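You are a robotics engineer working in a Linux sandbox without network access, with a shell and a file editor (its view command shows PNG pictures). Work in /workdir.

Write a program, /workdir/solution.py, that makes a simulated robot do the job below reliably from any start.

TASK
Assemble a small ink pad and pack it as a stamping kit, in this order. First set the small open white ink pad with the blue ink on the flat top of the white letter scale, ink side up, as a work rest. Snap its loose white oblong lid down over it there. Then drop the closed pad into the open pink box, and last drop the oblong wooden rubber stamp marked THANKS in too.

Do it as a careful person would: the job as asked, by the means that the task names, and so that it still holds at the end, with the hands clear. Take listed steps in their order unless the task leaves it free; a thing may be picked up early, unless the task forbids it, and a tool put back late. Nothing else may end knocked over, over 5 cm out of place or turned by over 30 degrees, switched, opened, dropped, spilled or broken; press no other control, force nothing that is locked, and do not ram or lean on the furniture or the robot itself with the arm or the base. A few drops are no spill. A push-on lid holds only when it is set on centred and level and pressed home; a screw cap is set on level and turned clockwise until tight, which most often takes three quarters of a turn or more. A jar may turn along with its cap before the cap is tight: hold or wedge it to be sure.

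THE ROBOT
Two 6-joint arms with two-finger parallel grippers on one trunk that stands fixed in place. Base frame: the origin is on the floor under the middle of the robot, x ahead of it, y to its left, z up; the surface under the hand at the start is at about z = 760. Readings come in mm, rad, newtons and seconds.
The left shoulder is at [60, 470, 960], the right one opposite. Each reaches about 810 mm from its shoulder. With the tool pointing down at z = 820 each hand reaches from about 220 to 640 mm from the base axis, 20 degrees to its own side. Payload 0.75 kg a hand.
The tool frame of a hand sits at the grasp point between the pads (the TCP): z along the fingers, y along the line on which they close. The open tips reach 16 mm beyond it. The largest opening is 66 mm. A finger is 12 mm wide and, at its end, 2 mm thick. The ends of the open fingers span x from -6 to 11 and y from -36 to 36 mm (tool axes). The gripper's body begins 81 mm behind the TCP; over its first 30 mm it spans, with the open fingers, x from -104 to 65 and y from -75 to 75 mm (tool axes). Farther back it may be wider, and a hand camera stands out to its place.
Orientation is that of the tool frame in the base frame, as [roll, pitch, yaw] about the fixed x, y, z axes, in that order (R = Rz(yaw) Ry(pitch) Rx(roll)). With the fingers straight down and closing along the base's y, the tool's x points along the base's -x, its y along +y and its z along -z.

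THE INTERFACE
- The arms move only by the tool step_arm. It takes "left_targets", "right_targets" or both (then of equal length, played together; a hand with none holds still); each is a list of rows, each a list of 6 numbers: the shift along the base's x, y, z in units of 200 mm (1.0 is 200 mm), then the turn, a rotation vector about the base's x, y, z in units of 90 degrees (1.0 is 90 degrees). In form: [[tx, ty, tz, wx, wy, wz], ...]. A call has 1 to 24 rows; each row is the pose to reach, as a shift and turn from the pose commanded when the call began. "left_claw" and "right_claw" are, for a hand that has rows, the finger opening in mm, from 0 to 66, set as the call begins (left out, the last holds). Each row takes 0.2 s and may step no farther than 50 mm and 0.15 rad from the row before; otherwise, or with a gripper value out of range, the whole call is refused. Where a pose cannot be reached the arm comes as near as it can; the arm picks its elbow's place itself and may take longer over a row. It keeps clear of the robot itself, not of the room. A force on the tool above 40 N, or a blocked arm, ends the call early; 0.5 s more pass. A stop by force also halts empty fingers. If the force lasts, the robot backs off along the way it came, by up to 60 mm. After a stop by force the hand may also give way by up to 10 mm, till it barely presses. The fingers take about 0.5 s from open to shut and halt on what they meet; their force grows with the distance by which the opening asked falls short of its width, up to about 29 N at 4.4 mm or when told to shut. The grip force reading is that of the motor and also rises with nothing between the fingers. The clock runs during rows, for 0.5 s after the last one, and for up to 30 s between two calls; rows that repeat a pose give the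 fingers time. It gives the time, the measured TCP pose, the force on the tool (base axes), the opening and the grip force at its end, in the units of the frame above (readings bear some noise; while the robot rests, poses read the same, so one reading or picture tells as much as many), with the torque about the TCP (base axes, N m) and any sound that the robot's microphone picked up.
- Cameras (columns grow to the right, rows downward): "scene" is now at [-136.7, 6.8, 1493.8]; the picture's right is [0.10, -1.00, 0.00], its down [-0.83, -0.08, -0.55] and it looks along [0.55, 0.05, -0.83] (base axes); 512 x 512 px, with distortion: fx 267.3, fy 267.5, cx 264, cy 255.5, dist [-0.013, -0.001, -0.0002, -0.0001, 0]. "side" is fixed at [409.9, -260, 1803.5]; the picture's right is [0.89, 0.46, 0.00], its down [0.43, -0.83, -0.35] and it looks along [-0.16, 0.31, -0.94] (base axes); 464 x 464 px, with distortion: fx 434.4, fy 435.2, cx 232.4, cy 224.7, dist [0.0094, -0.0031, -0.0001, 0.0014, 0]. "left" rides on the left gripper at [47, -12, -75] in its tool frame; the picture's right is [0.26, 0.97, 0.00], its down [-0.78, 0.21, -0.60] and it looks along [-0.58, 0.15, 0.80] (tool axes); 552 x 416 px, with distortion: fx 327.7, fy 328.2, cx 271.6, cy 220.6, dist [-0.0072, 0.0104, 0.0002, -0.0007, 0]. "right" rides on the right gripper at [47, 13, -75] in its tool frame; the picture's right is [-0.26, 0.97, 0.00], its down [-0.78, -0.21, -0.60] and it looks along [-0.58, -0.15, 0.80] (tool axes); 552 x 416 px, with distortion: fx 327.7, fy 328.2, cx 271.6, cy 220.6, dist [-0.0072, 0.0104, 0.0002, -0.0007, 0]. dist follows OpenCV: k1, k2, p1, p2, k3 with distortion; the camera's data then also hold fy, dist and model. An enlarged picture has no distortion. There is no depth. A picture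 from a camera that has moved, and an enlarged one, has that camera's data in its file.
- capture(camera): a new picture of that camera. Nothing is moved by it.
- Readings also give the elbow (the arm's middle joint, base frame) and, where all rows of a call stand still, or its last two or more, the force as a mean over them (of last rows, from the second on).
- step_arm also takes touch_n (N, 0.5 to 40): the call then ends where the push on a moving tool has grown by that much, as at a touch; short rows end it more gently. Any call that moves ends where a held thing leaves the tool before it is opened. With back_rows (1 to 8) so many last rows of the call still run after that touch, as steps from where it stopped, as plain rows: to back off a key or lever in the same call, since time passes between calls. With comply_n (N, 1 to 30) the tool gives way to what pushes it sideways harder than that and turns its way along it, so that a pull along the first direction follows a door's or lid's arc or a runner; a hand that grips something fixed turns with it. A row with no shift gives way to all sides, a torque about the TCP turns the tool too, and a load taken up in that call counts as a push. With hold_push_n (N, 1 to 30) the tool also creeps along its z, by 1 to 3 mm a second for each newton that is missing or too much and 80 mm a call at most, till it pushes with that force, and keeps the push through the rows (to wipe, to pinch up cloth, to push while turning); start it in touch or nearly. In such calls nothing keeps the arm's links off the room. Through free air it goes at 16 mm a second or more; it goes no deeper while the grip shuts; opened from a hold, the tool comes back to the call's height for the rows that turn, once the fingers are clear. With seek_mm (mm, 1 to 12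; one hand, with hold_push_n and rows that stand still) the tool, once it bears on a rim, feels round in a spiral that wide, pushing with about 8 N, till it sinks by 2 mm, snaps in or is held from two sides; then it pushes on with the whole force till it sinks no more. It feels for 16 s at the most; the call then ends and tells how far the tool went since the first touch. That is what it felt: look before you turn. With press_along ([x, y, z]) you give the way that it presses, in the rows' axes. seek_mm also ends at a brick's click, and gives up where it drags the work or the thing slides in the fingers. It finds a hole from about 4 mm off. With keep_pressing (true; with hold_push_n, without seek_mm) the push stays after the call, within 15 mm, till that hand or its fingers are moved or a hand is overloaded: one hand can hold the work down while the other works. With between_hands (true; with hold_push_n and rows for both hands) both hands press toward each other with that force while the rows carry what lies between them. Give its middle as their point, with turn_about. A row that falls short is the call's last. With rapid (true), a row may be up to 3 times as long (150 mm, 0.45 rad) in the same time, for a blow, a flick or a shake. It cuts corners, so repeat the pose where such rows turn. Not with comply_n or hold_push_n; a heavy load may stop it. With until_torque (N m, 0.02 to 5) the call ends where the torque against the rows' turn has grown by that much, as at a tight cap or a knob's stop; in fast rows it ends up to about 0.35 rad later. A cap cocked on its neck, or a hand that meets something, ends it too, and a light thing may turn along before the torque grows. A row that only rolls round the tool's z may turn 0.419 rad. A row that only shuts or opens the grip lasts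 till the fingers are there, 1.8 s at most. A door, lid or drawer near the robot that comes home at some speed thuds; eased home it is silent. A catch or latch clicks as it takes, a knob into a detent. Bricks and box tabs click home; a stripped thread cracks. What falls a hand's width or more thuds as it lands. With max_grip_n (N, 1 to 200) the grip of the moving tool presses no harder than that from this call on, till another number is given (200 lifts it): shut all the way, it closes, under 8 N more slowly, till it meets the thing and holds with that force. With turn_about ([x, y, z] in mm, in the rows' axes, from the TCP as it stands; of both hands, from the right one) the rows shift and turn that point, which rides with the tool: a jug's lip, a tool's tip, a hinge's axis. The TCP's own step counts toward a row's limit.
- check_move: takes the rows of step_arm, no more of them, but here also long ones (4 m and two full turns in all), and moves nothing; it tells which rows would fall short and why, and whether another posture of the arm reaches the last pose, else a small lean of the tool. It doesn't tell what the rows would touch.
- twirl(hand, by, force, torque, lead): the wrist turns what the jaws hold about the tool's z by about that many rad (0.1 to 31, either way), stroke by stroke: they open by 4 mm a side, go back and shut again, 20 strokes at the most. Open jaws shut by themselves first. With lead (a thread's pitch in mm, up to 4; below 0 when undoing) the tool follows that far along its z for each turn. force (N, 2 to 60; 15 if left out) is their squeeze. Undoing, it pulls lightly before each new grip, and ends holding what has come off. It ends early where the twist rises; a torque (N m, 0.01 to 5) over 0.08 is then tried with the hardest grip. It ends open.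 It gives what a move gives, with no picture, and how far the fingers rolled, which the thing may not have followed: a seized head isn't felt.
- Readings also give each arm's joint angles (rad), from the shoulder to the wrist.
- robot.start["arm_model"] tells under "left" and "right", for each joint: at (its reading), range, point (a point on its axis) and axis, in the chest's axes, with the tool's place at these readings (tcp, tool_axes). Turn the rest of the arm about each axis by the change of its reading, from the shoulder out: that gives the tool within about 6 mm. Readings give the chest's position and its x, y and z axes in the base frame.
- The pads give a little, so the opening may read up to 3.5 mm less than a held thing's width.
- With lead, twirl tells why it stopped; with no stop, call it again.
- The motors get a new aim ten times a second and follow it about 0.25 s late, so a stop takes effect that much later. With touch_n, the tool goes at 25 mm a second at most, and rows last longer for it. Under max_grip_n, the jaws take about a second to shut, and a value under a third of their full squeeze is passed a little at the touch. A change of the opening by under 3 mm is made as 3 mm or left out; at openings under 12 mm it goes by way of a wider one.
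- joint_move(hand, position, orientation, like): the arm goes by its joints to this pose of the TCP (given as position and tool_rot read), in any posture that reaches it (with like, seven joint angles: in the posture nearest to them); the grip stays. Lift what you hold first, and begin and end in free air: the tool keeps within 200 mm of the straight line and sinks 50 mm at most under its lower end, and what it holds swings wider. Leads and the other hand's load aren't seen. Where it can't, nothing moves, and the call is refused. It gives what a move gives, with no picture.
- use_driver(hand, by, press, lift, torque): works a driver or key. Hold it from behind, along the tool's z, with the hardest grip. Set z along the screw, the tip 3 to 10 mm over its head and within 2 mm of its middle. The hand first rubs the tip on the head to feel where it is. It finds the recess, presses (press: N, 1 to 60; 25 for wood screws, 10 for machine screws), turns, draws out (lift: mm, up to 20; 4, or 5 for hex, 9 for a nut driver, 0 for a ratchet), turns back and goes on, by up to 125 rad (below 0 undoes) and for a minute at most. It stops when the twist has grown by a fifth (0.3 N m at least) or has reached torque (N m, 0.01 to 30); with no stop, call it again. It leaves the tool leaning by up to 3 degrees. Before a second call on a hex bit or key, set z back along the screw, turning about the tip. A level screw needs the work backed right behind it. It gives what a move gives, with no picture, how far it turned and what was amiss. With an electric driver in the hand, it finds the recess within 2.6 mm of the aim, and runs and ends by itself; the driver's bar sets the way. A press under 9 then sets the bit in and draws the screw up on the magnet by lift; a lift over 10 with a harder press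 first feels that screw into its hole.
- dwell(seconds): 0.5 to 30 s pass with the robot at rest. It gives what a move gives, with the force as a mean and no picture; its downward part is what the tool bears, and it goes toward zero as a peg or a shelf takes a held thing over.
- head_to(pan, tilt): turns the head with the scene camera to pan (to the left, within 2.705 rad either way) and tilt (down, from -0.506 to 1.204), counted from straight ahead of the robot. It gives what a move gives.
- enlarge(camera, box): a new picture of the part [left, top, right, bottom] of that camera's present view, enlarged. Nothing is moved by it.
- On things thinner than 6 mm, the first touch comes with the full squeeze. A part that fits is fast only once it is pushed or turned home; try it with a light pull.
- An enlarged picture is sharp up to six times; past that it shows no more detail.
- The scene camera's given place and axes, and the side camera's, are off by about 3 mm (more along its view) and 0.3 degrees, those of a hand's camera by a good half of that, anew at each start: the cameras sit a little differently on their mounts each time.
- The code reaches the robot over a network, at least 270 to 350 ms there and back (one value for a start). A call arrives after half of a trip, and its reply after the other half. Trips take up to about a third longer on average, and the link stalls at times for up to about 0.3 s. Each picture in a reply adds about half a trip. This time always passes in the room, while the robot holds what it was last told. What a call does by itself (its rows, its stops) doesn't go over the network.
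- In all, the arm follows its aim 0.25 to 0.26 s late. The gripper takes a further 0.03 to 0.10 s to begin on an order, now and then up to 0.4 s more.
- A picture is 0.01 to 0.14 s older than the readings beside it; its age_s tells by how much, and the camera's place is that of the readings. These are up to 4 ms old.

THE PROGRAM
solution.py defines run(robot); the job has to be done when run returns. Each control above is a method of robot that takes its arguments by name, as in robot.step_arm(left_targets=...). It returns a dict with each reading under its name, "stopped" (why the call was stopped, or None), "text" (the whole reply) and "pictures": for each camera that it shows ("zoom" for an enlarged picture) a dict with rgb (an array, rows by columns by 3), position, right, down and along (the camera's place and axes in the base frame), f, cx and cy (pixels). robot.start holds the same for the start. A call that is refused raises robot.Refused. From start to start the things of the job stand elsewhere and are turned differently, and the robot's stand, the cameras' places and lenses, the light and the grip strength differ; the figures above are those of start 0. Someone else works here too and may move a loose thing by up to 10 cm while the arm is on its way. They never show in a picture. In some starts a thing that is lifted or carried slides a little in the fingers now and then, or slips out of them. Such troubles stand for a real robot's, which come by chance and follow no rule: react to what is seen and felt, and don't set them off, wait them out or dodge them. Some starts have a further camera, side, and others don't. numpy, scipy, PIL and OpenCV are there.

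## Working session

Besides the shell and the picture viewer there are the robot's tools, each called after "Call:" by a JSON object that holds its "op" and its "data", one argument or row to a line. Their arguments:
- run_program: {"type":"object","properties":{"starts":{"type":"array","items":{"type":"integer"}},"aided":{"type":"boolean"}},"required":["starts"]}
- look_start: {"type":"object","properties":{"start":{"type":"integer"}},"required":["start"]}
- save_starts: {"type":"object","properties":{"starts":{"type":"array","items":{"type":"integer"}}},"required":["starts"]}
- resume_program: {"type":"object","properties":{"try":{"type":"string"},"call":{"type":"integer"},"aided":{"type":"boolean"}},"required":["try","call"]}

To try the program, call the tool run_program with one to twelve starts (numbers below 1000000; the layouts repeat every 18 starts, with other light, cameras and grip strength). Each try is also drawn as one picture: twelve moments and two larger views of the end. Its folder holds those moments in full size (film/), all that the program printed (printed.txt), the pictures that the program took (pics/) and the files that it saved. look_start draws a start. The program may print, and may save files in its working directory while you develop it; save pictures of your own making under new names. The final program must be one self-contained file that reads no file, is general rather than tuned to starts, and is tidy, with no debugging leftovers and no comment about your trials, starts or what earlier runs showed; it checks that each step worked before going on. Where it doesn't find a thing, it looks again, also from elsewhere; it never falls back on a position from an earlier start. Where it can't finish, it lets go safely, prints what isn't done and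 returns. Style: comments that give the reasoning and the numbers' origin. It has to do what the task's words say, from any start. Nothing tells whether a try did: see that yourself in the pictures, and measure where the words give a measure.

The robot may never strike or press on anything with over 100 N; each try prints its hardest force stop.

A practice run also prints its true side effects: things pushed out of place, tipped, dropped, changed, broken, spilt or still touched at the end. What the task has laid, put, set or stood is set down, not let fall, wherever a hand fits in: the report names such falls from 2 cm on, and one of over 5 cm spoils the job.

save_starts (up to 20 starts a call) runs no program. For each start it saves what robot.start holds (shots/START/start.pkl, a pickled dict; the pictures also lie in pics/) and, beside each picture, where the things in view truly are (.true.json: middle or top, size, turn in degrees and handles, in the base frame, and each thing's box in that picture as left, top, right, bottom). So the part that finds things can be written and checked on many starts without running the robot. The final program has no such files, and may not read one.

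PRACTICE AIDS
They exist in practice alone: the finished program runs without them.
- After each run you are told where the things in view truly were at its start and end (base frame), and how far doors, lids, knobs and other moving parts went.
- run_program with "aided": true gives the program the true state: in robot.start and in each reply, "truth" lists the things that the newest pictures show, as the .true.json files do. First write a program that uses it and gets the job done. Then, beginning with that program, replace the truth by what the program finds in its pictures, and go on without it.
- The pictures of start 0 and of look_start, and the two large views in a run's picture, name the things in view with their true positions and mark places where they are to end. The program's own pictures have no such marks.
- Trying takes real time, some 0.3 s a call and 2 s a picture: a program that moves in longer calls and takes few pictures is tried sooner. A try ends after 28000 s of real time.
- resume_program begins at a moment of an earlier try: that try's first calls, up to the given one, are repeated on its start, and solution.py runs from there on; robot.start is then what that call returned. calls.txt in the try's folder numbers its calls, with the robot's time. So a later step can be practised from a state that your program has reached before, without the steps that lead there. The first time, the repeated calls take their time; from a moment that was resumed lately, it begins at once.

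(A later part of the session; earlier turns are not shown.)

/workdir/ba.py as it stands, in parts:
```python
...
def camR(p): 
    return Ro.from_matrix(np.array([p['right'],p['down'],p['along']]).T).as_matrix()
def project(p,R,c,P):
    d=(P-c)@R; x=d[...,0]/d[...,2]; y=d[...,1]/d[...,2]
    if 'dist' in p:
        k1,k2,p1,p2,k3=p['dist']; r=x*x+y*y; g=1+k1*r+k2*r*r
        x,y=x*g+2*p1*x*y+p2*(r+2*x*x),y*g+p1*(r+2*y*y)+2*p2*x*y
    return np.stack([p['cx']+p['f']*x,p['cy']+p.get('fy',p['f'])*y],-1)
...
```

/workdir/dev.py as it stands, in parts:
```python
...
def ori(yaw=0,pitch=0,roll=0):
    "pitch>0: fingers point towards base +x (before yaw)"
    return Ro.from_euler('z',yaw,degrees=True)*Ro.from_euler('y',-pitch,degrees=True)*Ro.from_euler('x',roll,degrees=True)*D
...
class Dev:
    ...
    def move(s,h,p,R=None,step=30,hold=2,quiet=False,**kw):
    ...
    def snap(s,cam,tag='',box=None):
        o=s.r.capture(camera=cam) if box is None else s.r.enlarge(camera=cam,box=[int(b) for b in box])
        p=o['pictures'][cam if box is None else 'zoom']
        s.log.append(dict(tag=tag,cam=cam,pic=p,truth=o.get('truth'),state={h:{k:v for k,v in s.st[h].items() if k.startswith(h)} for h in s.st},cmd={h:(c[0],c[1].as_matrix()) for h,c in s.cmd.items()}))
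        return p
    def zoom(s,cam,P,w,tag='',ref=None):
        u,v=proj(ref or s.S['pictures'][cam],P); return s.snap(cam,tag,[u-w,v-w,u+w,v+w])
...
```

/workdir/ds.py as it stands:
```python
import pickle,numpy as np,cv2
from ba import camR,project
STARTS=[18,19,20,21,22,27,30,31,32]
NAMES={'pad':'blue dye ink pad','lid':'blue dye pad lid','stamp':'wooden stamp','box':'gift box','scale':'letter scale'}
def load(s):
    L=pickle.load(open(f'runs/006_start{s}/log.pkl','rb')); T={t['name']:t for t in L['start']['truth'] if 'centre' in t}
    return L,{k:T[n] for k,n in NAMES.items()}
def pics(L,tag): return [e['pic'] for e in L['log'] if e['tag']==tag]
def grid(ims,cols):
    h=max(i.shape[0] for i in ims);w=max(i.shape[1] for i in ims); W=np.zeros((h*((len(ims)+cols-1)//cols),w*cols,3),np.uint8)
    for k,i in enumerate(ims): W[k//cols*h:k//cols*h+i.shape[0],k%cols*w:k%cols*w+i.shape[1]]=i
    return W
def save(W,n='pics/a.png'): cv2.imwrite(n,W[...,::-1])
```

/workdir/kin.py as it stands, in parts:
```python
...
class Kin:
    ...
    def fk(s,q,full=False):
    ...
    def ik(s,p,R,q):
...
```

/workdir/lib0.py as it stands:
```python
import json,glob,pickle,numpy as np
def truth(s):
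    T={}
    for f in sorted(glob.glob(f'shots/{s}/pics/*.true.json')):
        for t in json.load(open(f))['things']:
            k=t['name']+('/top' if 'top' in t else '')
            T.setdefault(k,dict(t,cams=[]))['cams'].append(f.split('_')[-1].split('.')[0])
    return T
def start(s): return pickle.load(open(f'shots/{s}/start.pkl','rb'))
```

View /workdir/pics/a.png

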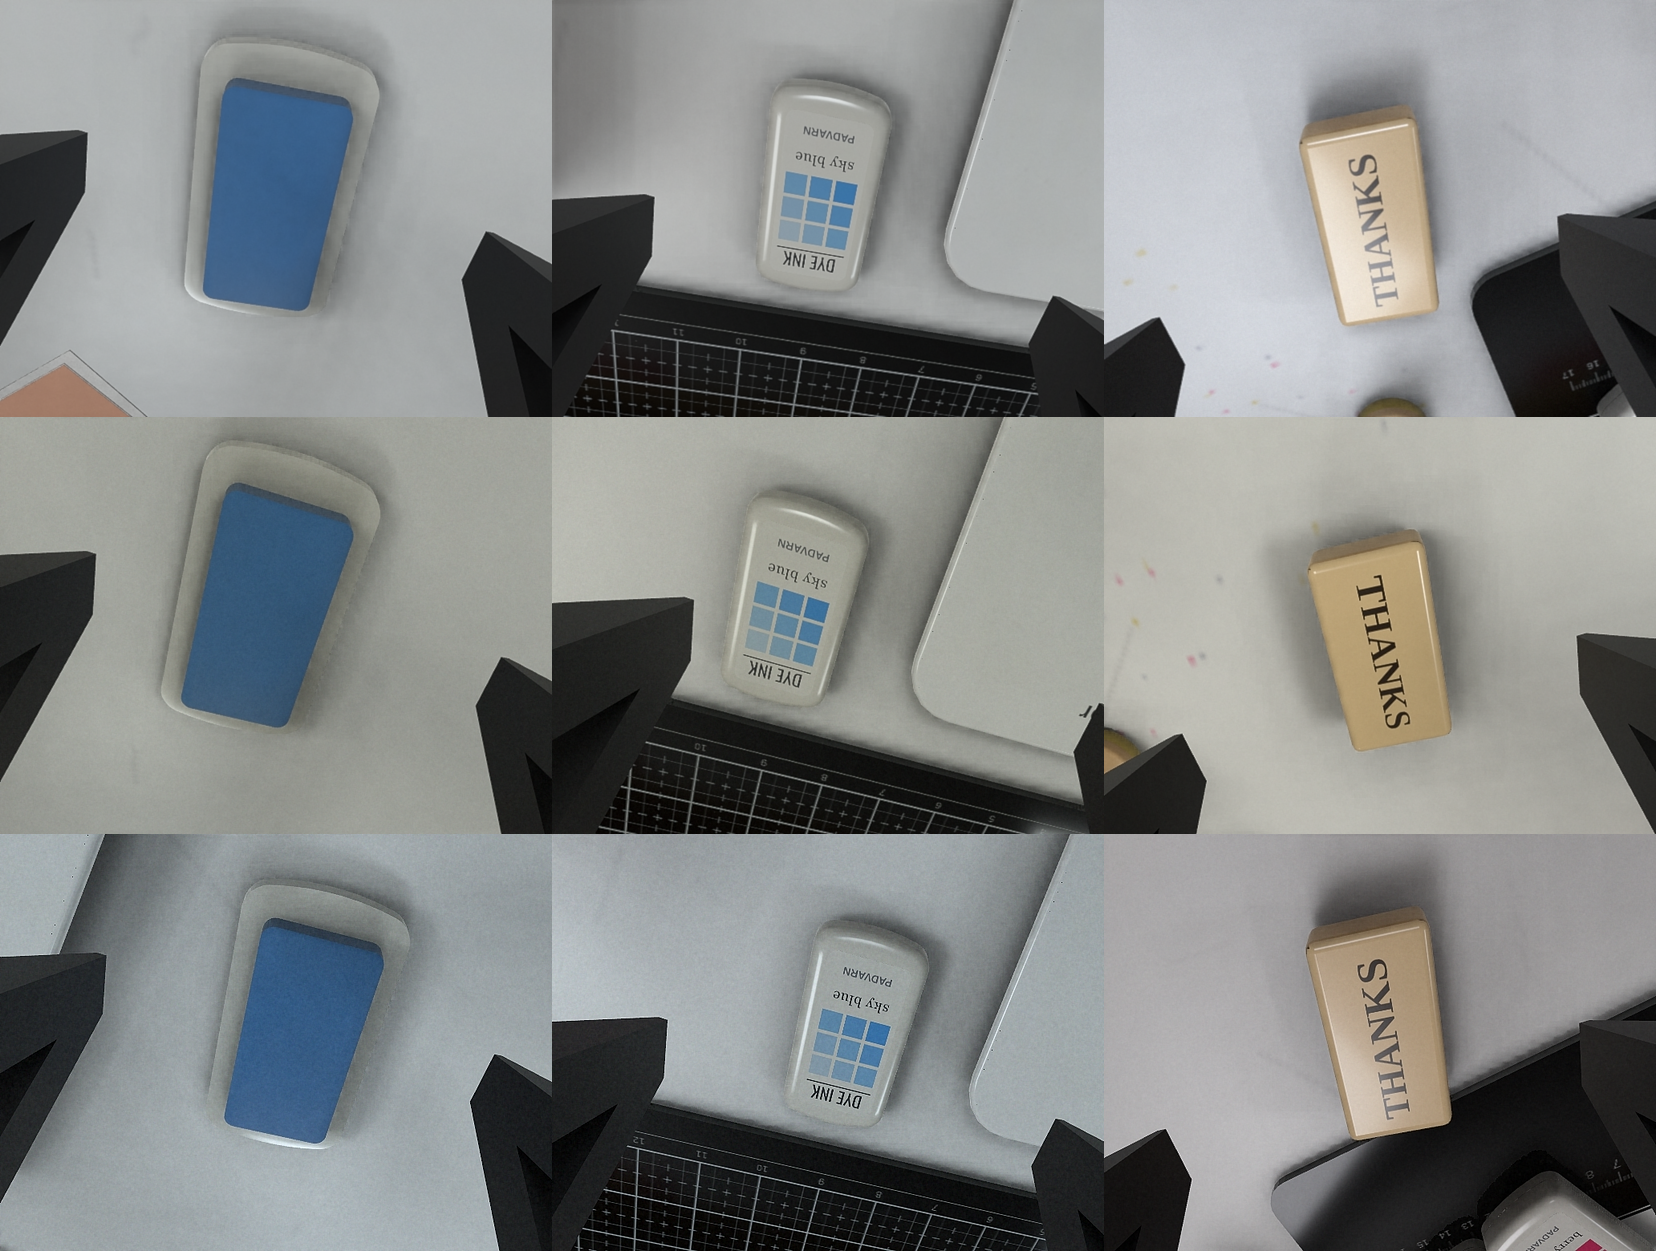

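```bash
cd /workdir; cat >> ds.py <<'E'
def rect(p,c,yaw,z,hx,hy,s):
    "top view, object's x to the right, y up"
    X,Y=np.meshgrid(np.arange(-hx*s,hx*s)/s,-np.arange(-hy*s,hy*s)/s); a=np.radians(yaw)
    G=np.stack([c[0]+X*np.cos(a)-Y*np.sin(a),c[1]+X*np.sin(a)+Y*np.cos(a),X*0+z],-1)
    uv=project(p,camR(p),p['position'],G).astype(np.float32)
    return cv2.remap(p['rgb'],uv[...,0],uv[...,1],cv2.INTER_CUBIC)
E
python3 - <<'E'
from ds import *
ims=[]
for s in (19,21,27,31):
    L,T=load(s)
    for k,z,dy in (('pad',773,90),('lid',772,90),('stamp',785,0)):
        w=rect(pics(L,k)[0],T[k]['centre'],T[k]['yaw']+dy,z,45,27,6)
        for x in range(-40,41,10): cv2.line(w,(270+x*6,0),(270+x*6,12),(255,0,0)); 
        for y in range(-20,21,10): cv2.line(w,(0,162+y*6),(12,162+y*6),(255,0,0))
        cv2.drawMarker(w,(270,162),(255,0,0),markerSize=10); ims.append(w)
save(grid(ims,3))
E
```

```text
(no output)
```

View /workdir/pics/a.png

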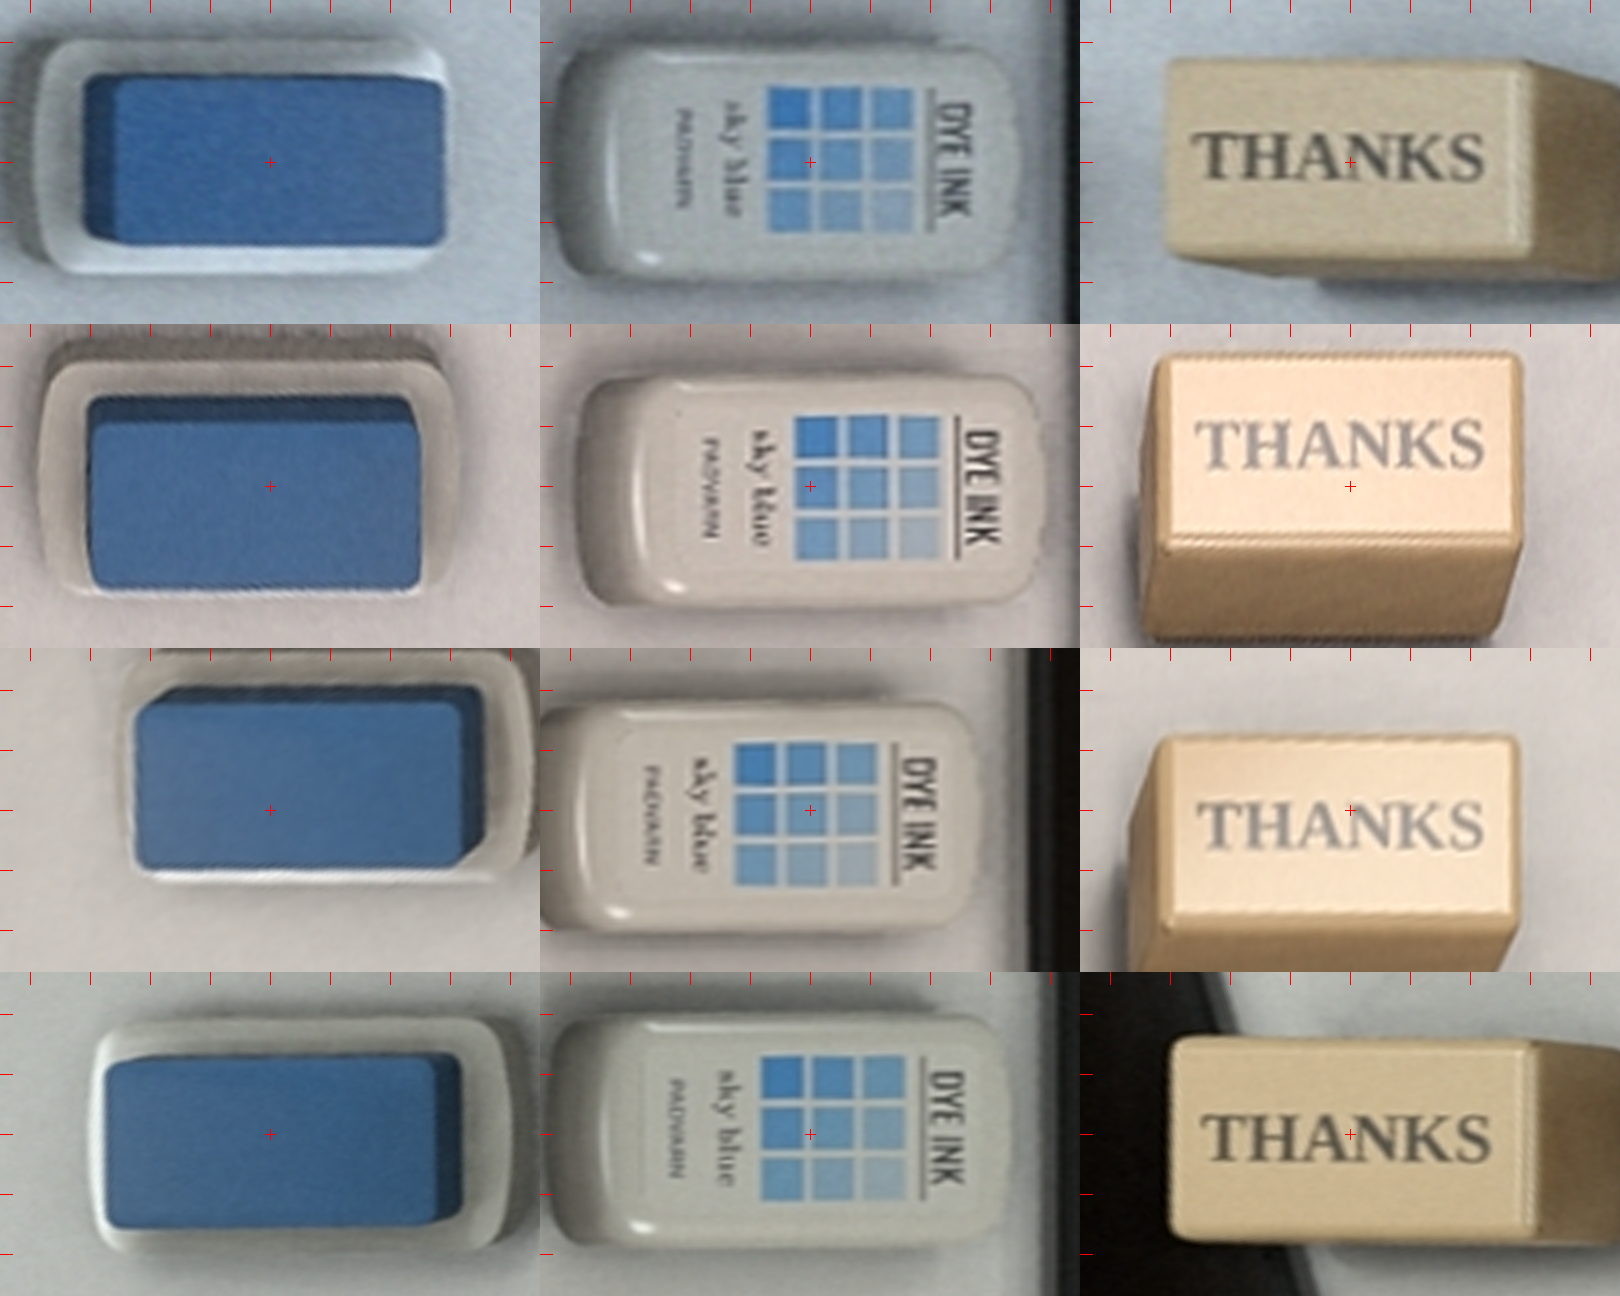

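```bash
cd /workdir; python3 - <<'E'
import pickle,numpy as np
from kin import *
from ba import camR
from scipy.optimize import least_squares
np.set_printoptions(linewidth=200,suppress=True,precision=1)
B=pickle.load(open('runs/004_start0/ba.pkl','rb')); K=Kin(B['start'],'left'); E=B['out']
for e in E:
    st=e['state']['left']; p=np.array(st['left_position']); R=Ro.from_euler('xyz',st['left_tool_rot']).as_matrix()
    e['p']=p;e['Rt']=R;e['q']=K.ik(p,R,np.array(st['left_joint angles'])[J])[0]
    e['cm']=R.T@(e['pic']['position']-p); e['Rm']=R.T@camR(e['pic'])
print(np.array([e['cm'] for e in E]).std(0),np.array([e['cm'] for e in E]).mean(0))
def model(x,e,flex):
    p,R,Jc,P=K.fk(e['q'],True); dq=x[:6]/1000
    if flex:
        r=np.hypot(*(P[:,:2]-P[0,:2]).T); a=Jc[3:].T
        tau=np.array([np.cross(a[k],(p+P[4])/2-P[k])[2] for k in range(6)])/400
        dq=dq+np.r_[0,x[15],x[16],x[17],x[17],0]*tau/1000
    p,R=K.fk(e['q']+dq); G=Ro.from_rotvec(x[18:21]/1000).as_matrix()
    c=p+R@(e['cm']+x[9:12]); return G@(c-[400,150,770])+[400,150,770]+x[6:9],G@R@Ro.from_rotvec(x[12:15]/1000).as_matrix()@e['Rm']
for flex in (0,1):
    def res(x):
        o=[]
        for e in E:
            c,R=model(x,e,flex); w=Ro.from_matrix(R@e['R'].T).as_rotvec(); t=c-e['c']+np.cross(w,e['tcp']-e['c'])
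            o.append(np.r_[t/0.5,w*1000/2])
        return np.r_[np.ravel(o),x/np.r_[[40]*6,[8]*3,[1.5]*3,[3]*3,[20]*3,[4]*3]]
    r=least_squares(res,np.zeros(21)); print(r.x); f=r.fun[:-21].reshape(-1,6)*[.5,.5,.5,2,2,2]; print('rms',f.std(0))
print(f)
E
python3 - <<'E'
from lib0 import *
import cv2
for h,boxes in (('left',[(150,185,100,135),(360,400,155,190)]),('right',[(150,190,155,195),(355,395,100,135)])):
  out=[]
  for s in range(10):
    S=start(s); g=S['pictures'][h]['rgb'].astype(float).mean(2); r=[]
    for k,(a,b,c,d) in enumerate(boxes):
        w=g[c:d,a:b]; m=w<(np.percentile(w,5)+np.percentile(w,80))/2; y,x=np.nonzero(m); i=np.argmax((x if k==0 else -x)*0.6-y); r+=[int(x[i]+a),int(y[i]+c)]
    out.append(r)
  print(h,out)
E
```

```text
[0.3 0.3 0.1] [ 46.6 -12.9 -75.2]
[-18.    8.8   0.7  47.9 -28.7  -7.    4.9   9.9   5.6   3.5  -1.3  -1.    0.1  -0.2   0.2  -0.   -0.    0.   -3.8  -5.7  -1.1]
rms [1.1 1.4 0.6 2.2 1.2 1.3]
[-18.1  16.1  18.6  50.7 -28.3  -8.3   4.8  10.5   6.1   3.5  -1.   -1.5   0.1  -0.9   0.1   2.4  32.1  -3.9  -2.4  -7.5  -1.1]
rms [1.  1.3 0.5 2.5 1.3 1.3]
[[ 0.8 -0.3 -0.2 -1.2 -0.7 -0. ]
 [ 0.2  0.  -0.3 -0.4 -0.6 -0.3]
 [-0.2  0.6  0.5  1.8  1.7  0.5]
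 [-0.2 -0.3 -0.4  1.4 -0.5  0.4]
 [-0.5  1.2 -0.2  3.1 -0.6  2.8]
 [ 1.  -1.   0.1 -0.9  0.5 -1.4]
 [ 0.7 -0.4  0.1 -0.9  2.5 -0.6]
 [-0.7  0.  -0.5  1.8 -2.5  1.2]
 [-0.5  0.8 -0.8 -0.5  0.8 -1.1]
 [ 0.3 -0.2  0.6  2.7 -0.5  1.7]
 [-1.2  1.8 -0.1 -3.2 -1.4 -1.1]
 [-0.9  1.7  0.2 -4.2 -0.5 -1.9]
 [-1.2  0.6 -0.1  0.2 -1.  -0.5]
 [-1.7 -0.3 -0.3 -0.7 -1.1 -1.3]
 [-0.9 -1.3  0.3  1.9  0.9 -2.1]
 [ 1.3 -3.6 -0.5  5.1 -1.1  1.8]
 [ 1.7 -1.4  1.3  2.7  1.8  0.6]
 [ 1.7  0.3 -0.  -2.8  0.5 -0.2]
 [ 0.4  1.8  0.2 -4.7 -2.3  1.3]]
left [[167, 117, 378, 171], [160, 117, 383, 155], [165, 115, 383, 170], [166, 120, 384, 175], [168, 117, 363, 155], [170, 127, 380, 179], [161, 118, 380, 174], [173, 100, 379, 174], [157, 100, 386, 155], [162, 120, 378, 174]]
right [[189, 164, 371, 116], [165, 174, 377, 120], [168, 172, 381, 118], [161, 173, 379, 118], [189, 155, 389, 118], [157, 170, 388, 100], [168, 179, 383, 125], [189, 169, 375, 120], [156, 175, 378, 119], [158, 179, 355, 102]]
```

```bash
cd /workdir
cat > solution.py <<'E'
import sys; sys.path.insert(0,'/workdir')
from dev import *
def run(robot):
    d=Dev(robot); S=robot.start; c=S['pictures']['scene']
    d.move('right',[280,-420,1050],ori(),quiet=True)
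    P=np.array([400,230,930.])
    v=P-c['position']; v/=np.linalg.norm(v); az=np.degrees(np.arctan2(v[1],v[0])); el=np.degrees(np.arcsin(-v[2]))
    for R,w in ((ori(az,-el),66),(ori(az,-el),39),(ori(az,-el)*Ro.from_euler('z',-90,degrees=True),39)):
        d.move('left',P,R,left_claw=w,hold=4); d.zoom('scene',P-R.apply([0,0,55]),45,'grip')
    for w in (66,50,39,20,0):
        d.move('left',[370,170,830],ori(),left_claw=w,hold=4); d.snap('left','fing')
    d.save()
E
```

```text
(no output)
```

Call:
{"op": "run_program", "data": {
  "starts": [0],
  "aided": true
}}

```text
start 0: the program ran to its end; ended at 31 s after 17 calls; force stops 0; side effects: none; picture: runs/007_start0/film.png
truly, at the start (base frame, mm): blue dye ink pad middle [345.0, 450.0, 767.0], turned -101.0 degrees; letter scale pan top [388.0, 170.0, 778.0], turned -90.0 degrees; gift box top [378.0, -95.0, 764.0], turned -136.0 degrees; wooden stamp middle [376.0, -282.0, 772.0], turned 102.0 degrees; gift box middle [378.0, -95.0, 808.0], turned -136.0 degrees; letter scale tare button middle [284.0, 115.0, 779.0], slid to -0.0 (shut 0.0, open 2.0); letter scale middle [370.0, 170.0, 769.0], turned -90.0 degrees; blue dye pad lid middle [460.0, 40.0, 766.0], turned -90.0 degrees
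truly, at the end (base frame, mm): blue dye ink pad middle [345.0, 450.0, 767.0], turned -101.0 degrees; letter scale pan top [388.0, 170.0, 778.0], turned -90.0 degrees; gift box top [378.0, -95.0, 764.0], turned -136.0 degrees; wooden stamp middle [376.0, -282.0, 772.0], turned 102.0 degrees; letter scale middle [370.0, 170.0, 769.0], turned -90.0 degrees; letter scale tare button middle [284.0, 115.0, 779.0], slid to -0.0 (shut 0.0, open 2.0); blue dye pad lid middle [460.0, 40.0, 766.0], turned -90.0 degrees; gift box middle [378.0, -95.0, 808.0], turned -136.0 degrees; leaf folder flap middle [657.0, 239.0, 769.0], turned to -0.0 degrees (shut 0.0, open 178.0); leaf embossing folder middle [657.0, 239.0, 767.0], turned -59.0 degrees; flower folder flap middle [689.0, 204.0, 774.0], turned to -0.0 degrees (shut 0.0, open 178.0); flower embossing folder middle [689.0, 204.0, 772.0], turned -68.0 degrees; leaf folder sleeve middle [684.0, 255.0, 768.0], turned -59.0 degrees; dragonfly greeting card front middle [696.0, 49.0, 771.0], turned to -0.0 degrees (shut 0.0, open 178.0); dragonfly greeting card middle [696.0, 49.0, 769.0], turned -85.0 degrees; orange card flap middle [635.0, -75.0, 768.0], turned to -0.0 degrees (shut 0.0, open 178.0)
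truly, parts that move: letter scale tare button slides from 0 (shut) to 2 (open) mm: -0 at the start, -0 to -0 on the way, -0 at the end; leaf folder flap turns from 0 (shut) to 178 (open) degrees: -0 at the start, -0 to -0 on the way, -0 at the end; flower folder flap turns from 0 (shut) to 178 (open) degrees: -0 at the start, -0 to -0 on the way, -0 at the end; peach card blank front turns from 0 (shut) to 178 (open) degrees: 2.4 at the start, 2.4 to 2.4 on the way, 2.4 at the end; dragonfly greeting card front turns from 0 (shut) to 178 (open) degrees: -0 at the start, -0 to -0 on the way, -0 at the end; orange card flap turns from 0 (shut) to 178 (open) degrees: -0 at the start, -0 to -0 on the way, -0 at the end
CMD left [400. 230. 930.] [ 3.142 -0.77  -2.747] -> [396.8, 231.5, 930.0] [3.135, -0.763, -2.731] F [-16.0, 5.6, -0.5] w 66.1 0.1 
CMD left [400. 230. 930.] [ 3.142 -0.77  -2.747] -> [397.1, 231.5, 930.3] [3.135, -0.763, -2.733] F [-14.8, 4.6, -1.5] w 38.9 0.1 
CMD left [400. 230. 930.] [ 2.371 -0.    -1.177] -> [398.3, 232.2, 930.8] [2.382, 0.016, -1.188] F [-16.0, 6.8, -2.1] w 38.9 0.0 
CMD left [370 170 830] [3.142 0.    3.142] -> [365.1, 175.5, 820.0] [3.126, -0.021, -3.133] F [9.7, -9.4, -4.7] w 66.1 0.2 
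CMD left [370 170 830] [3.142 0.    3.142] -> [365.6, 175.2, 819.9] [3.13, -0.014, -3.136] F [11.0, -10.2, -4.7] w 49.9 0.0 
CMD left [370 170 830] [3.142 0.    3.142] -> [365.2, 175.0, 820.2] [3.129, -0.012, -3.14] F [6.9, -7.3, -6.2] w 38.9 0.0 
CMD left [370 170 830] [3.142 0.    3.142] -> [365.1, 174.8, 820.7] [3.129, -0.01, -3.14] F [4.7, -3.1, -6.7] w 20.0 0.2 
CMD left [370 170 830] [3.142 0.    3.142] -> [364.3, 175.1, 821.3] [3.127, -0.016, -3.14] F [0.9, -1.1, -5.0] w 0.0 22.2
```

```bash
cd /workdir; python3 - <<'E'
from ds import *
from kin import *
L=pickle.load(open('runs/007_start0/log.pkl','rb')); K=Kin(L['start'],'left'); ims=[]
for k,e in enumerate([e for e in L['log'] if e['tag']=='grip']):
    st=e['state']['left']; q=K.ik(np.array(st['left_position']),Ro.from_euler('xyz',st['left_tool_rot']).as_matrix(),np.array(st['left_joint angles'])[J])[0]
    p,R=K.fk(q+np.array([-18,8.8,.7,47.9,-28.7,-7])/1000); p=p+[4.9,9.9,5.6]; pic=e['pic']
    A,Z=np.meshgrid(np.arange(-110,110,.4),np.arange(-160,30,.4)); G=np.stack([A*(k==2),A*(k!=2),Z],-1)@R.T+p
    uv=project(pic,camR(pic),pic['position'],G).astype(np.float32); w=cv2.remap((255*(pic['rgb']/255)**.5).astype(np.uint8),uv[...,0],uv[...,1],cv2.INTER_CUBIC)
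    o=w.copy()
    for a in range(-100,101,20): cv2.line(o,(int((a+110)/.4),0),(int((a+110)/.4),999),(255,0,0) if a else (0,0,255))
    for z in range(-160,30,20): cv2.line(o,(0,int((z+160)/.4)),(999,int((z+160)/.4)),(255,0,0) if z else (0,0,255))
    ims.append(cv2.addWeighted(o,.4,w,.6,0))
ims+=[e['pic']['rgb'] for e in L['log'] if e['tag']=='fing'][::2]
save(grid(ims,3))
E
```

```text
(no output)
```

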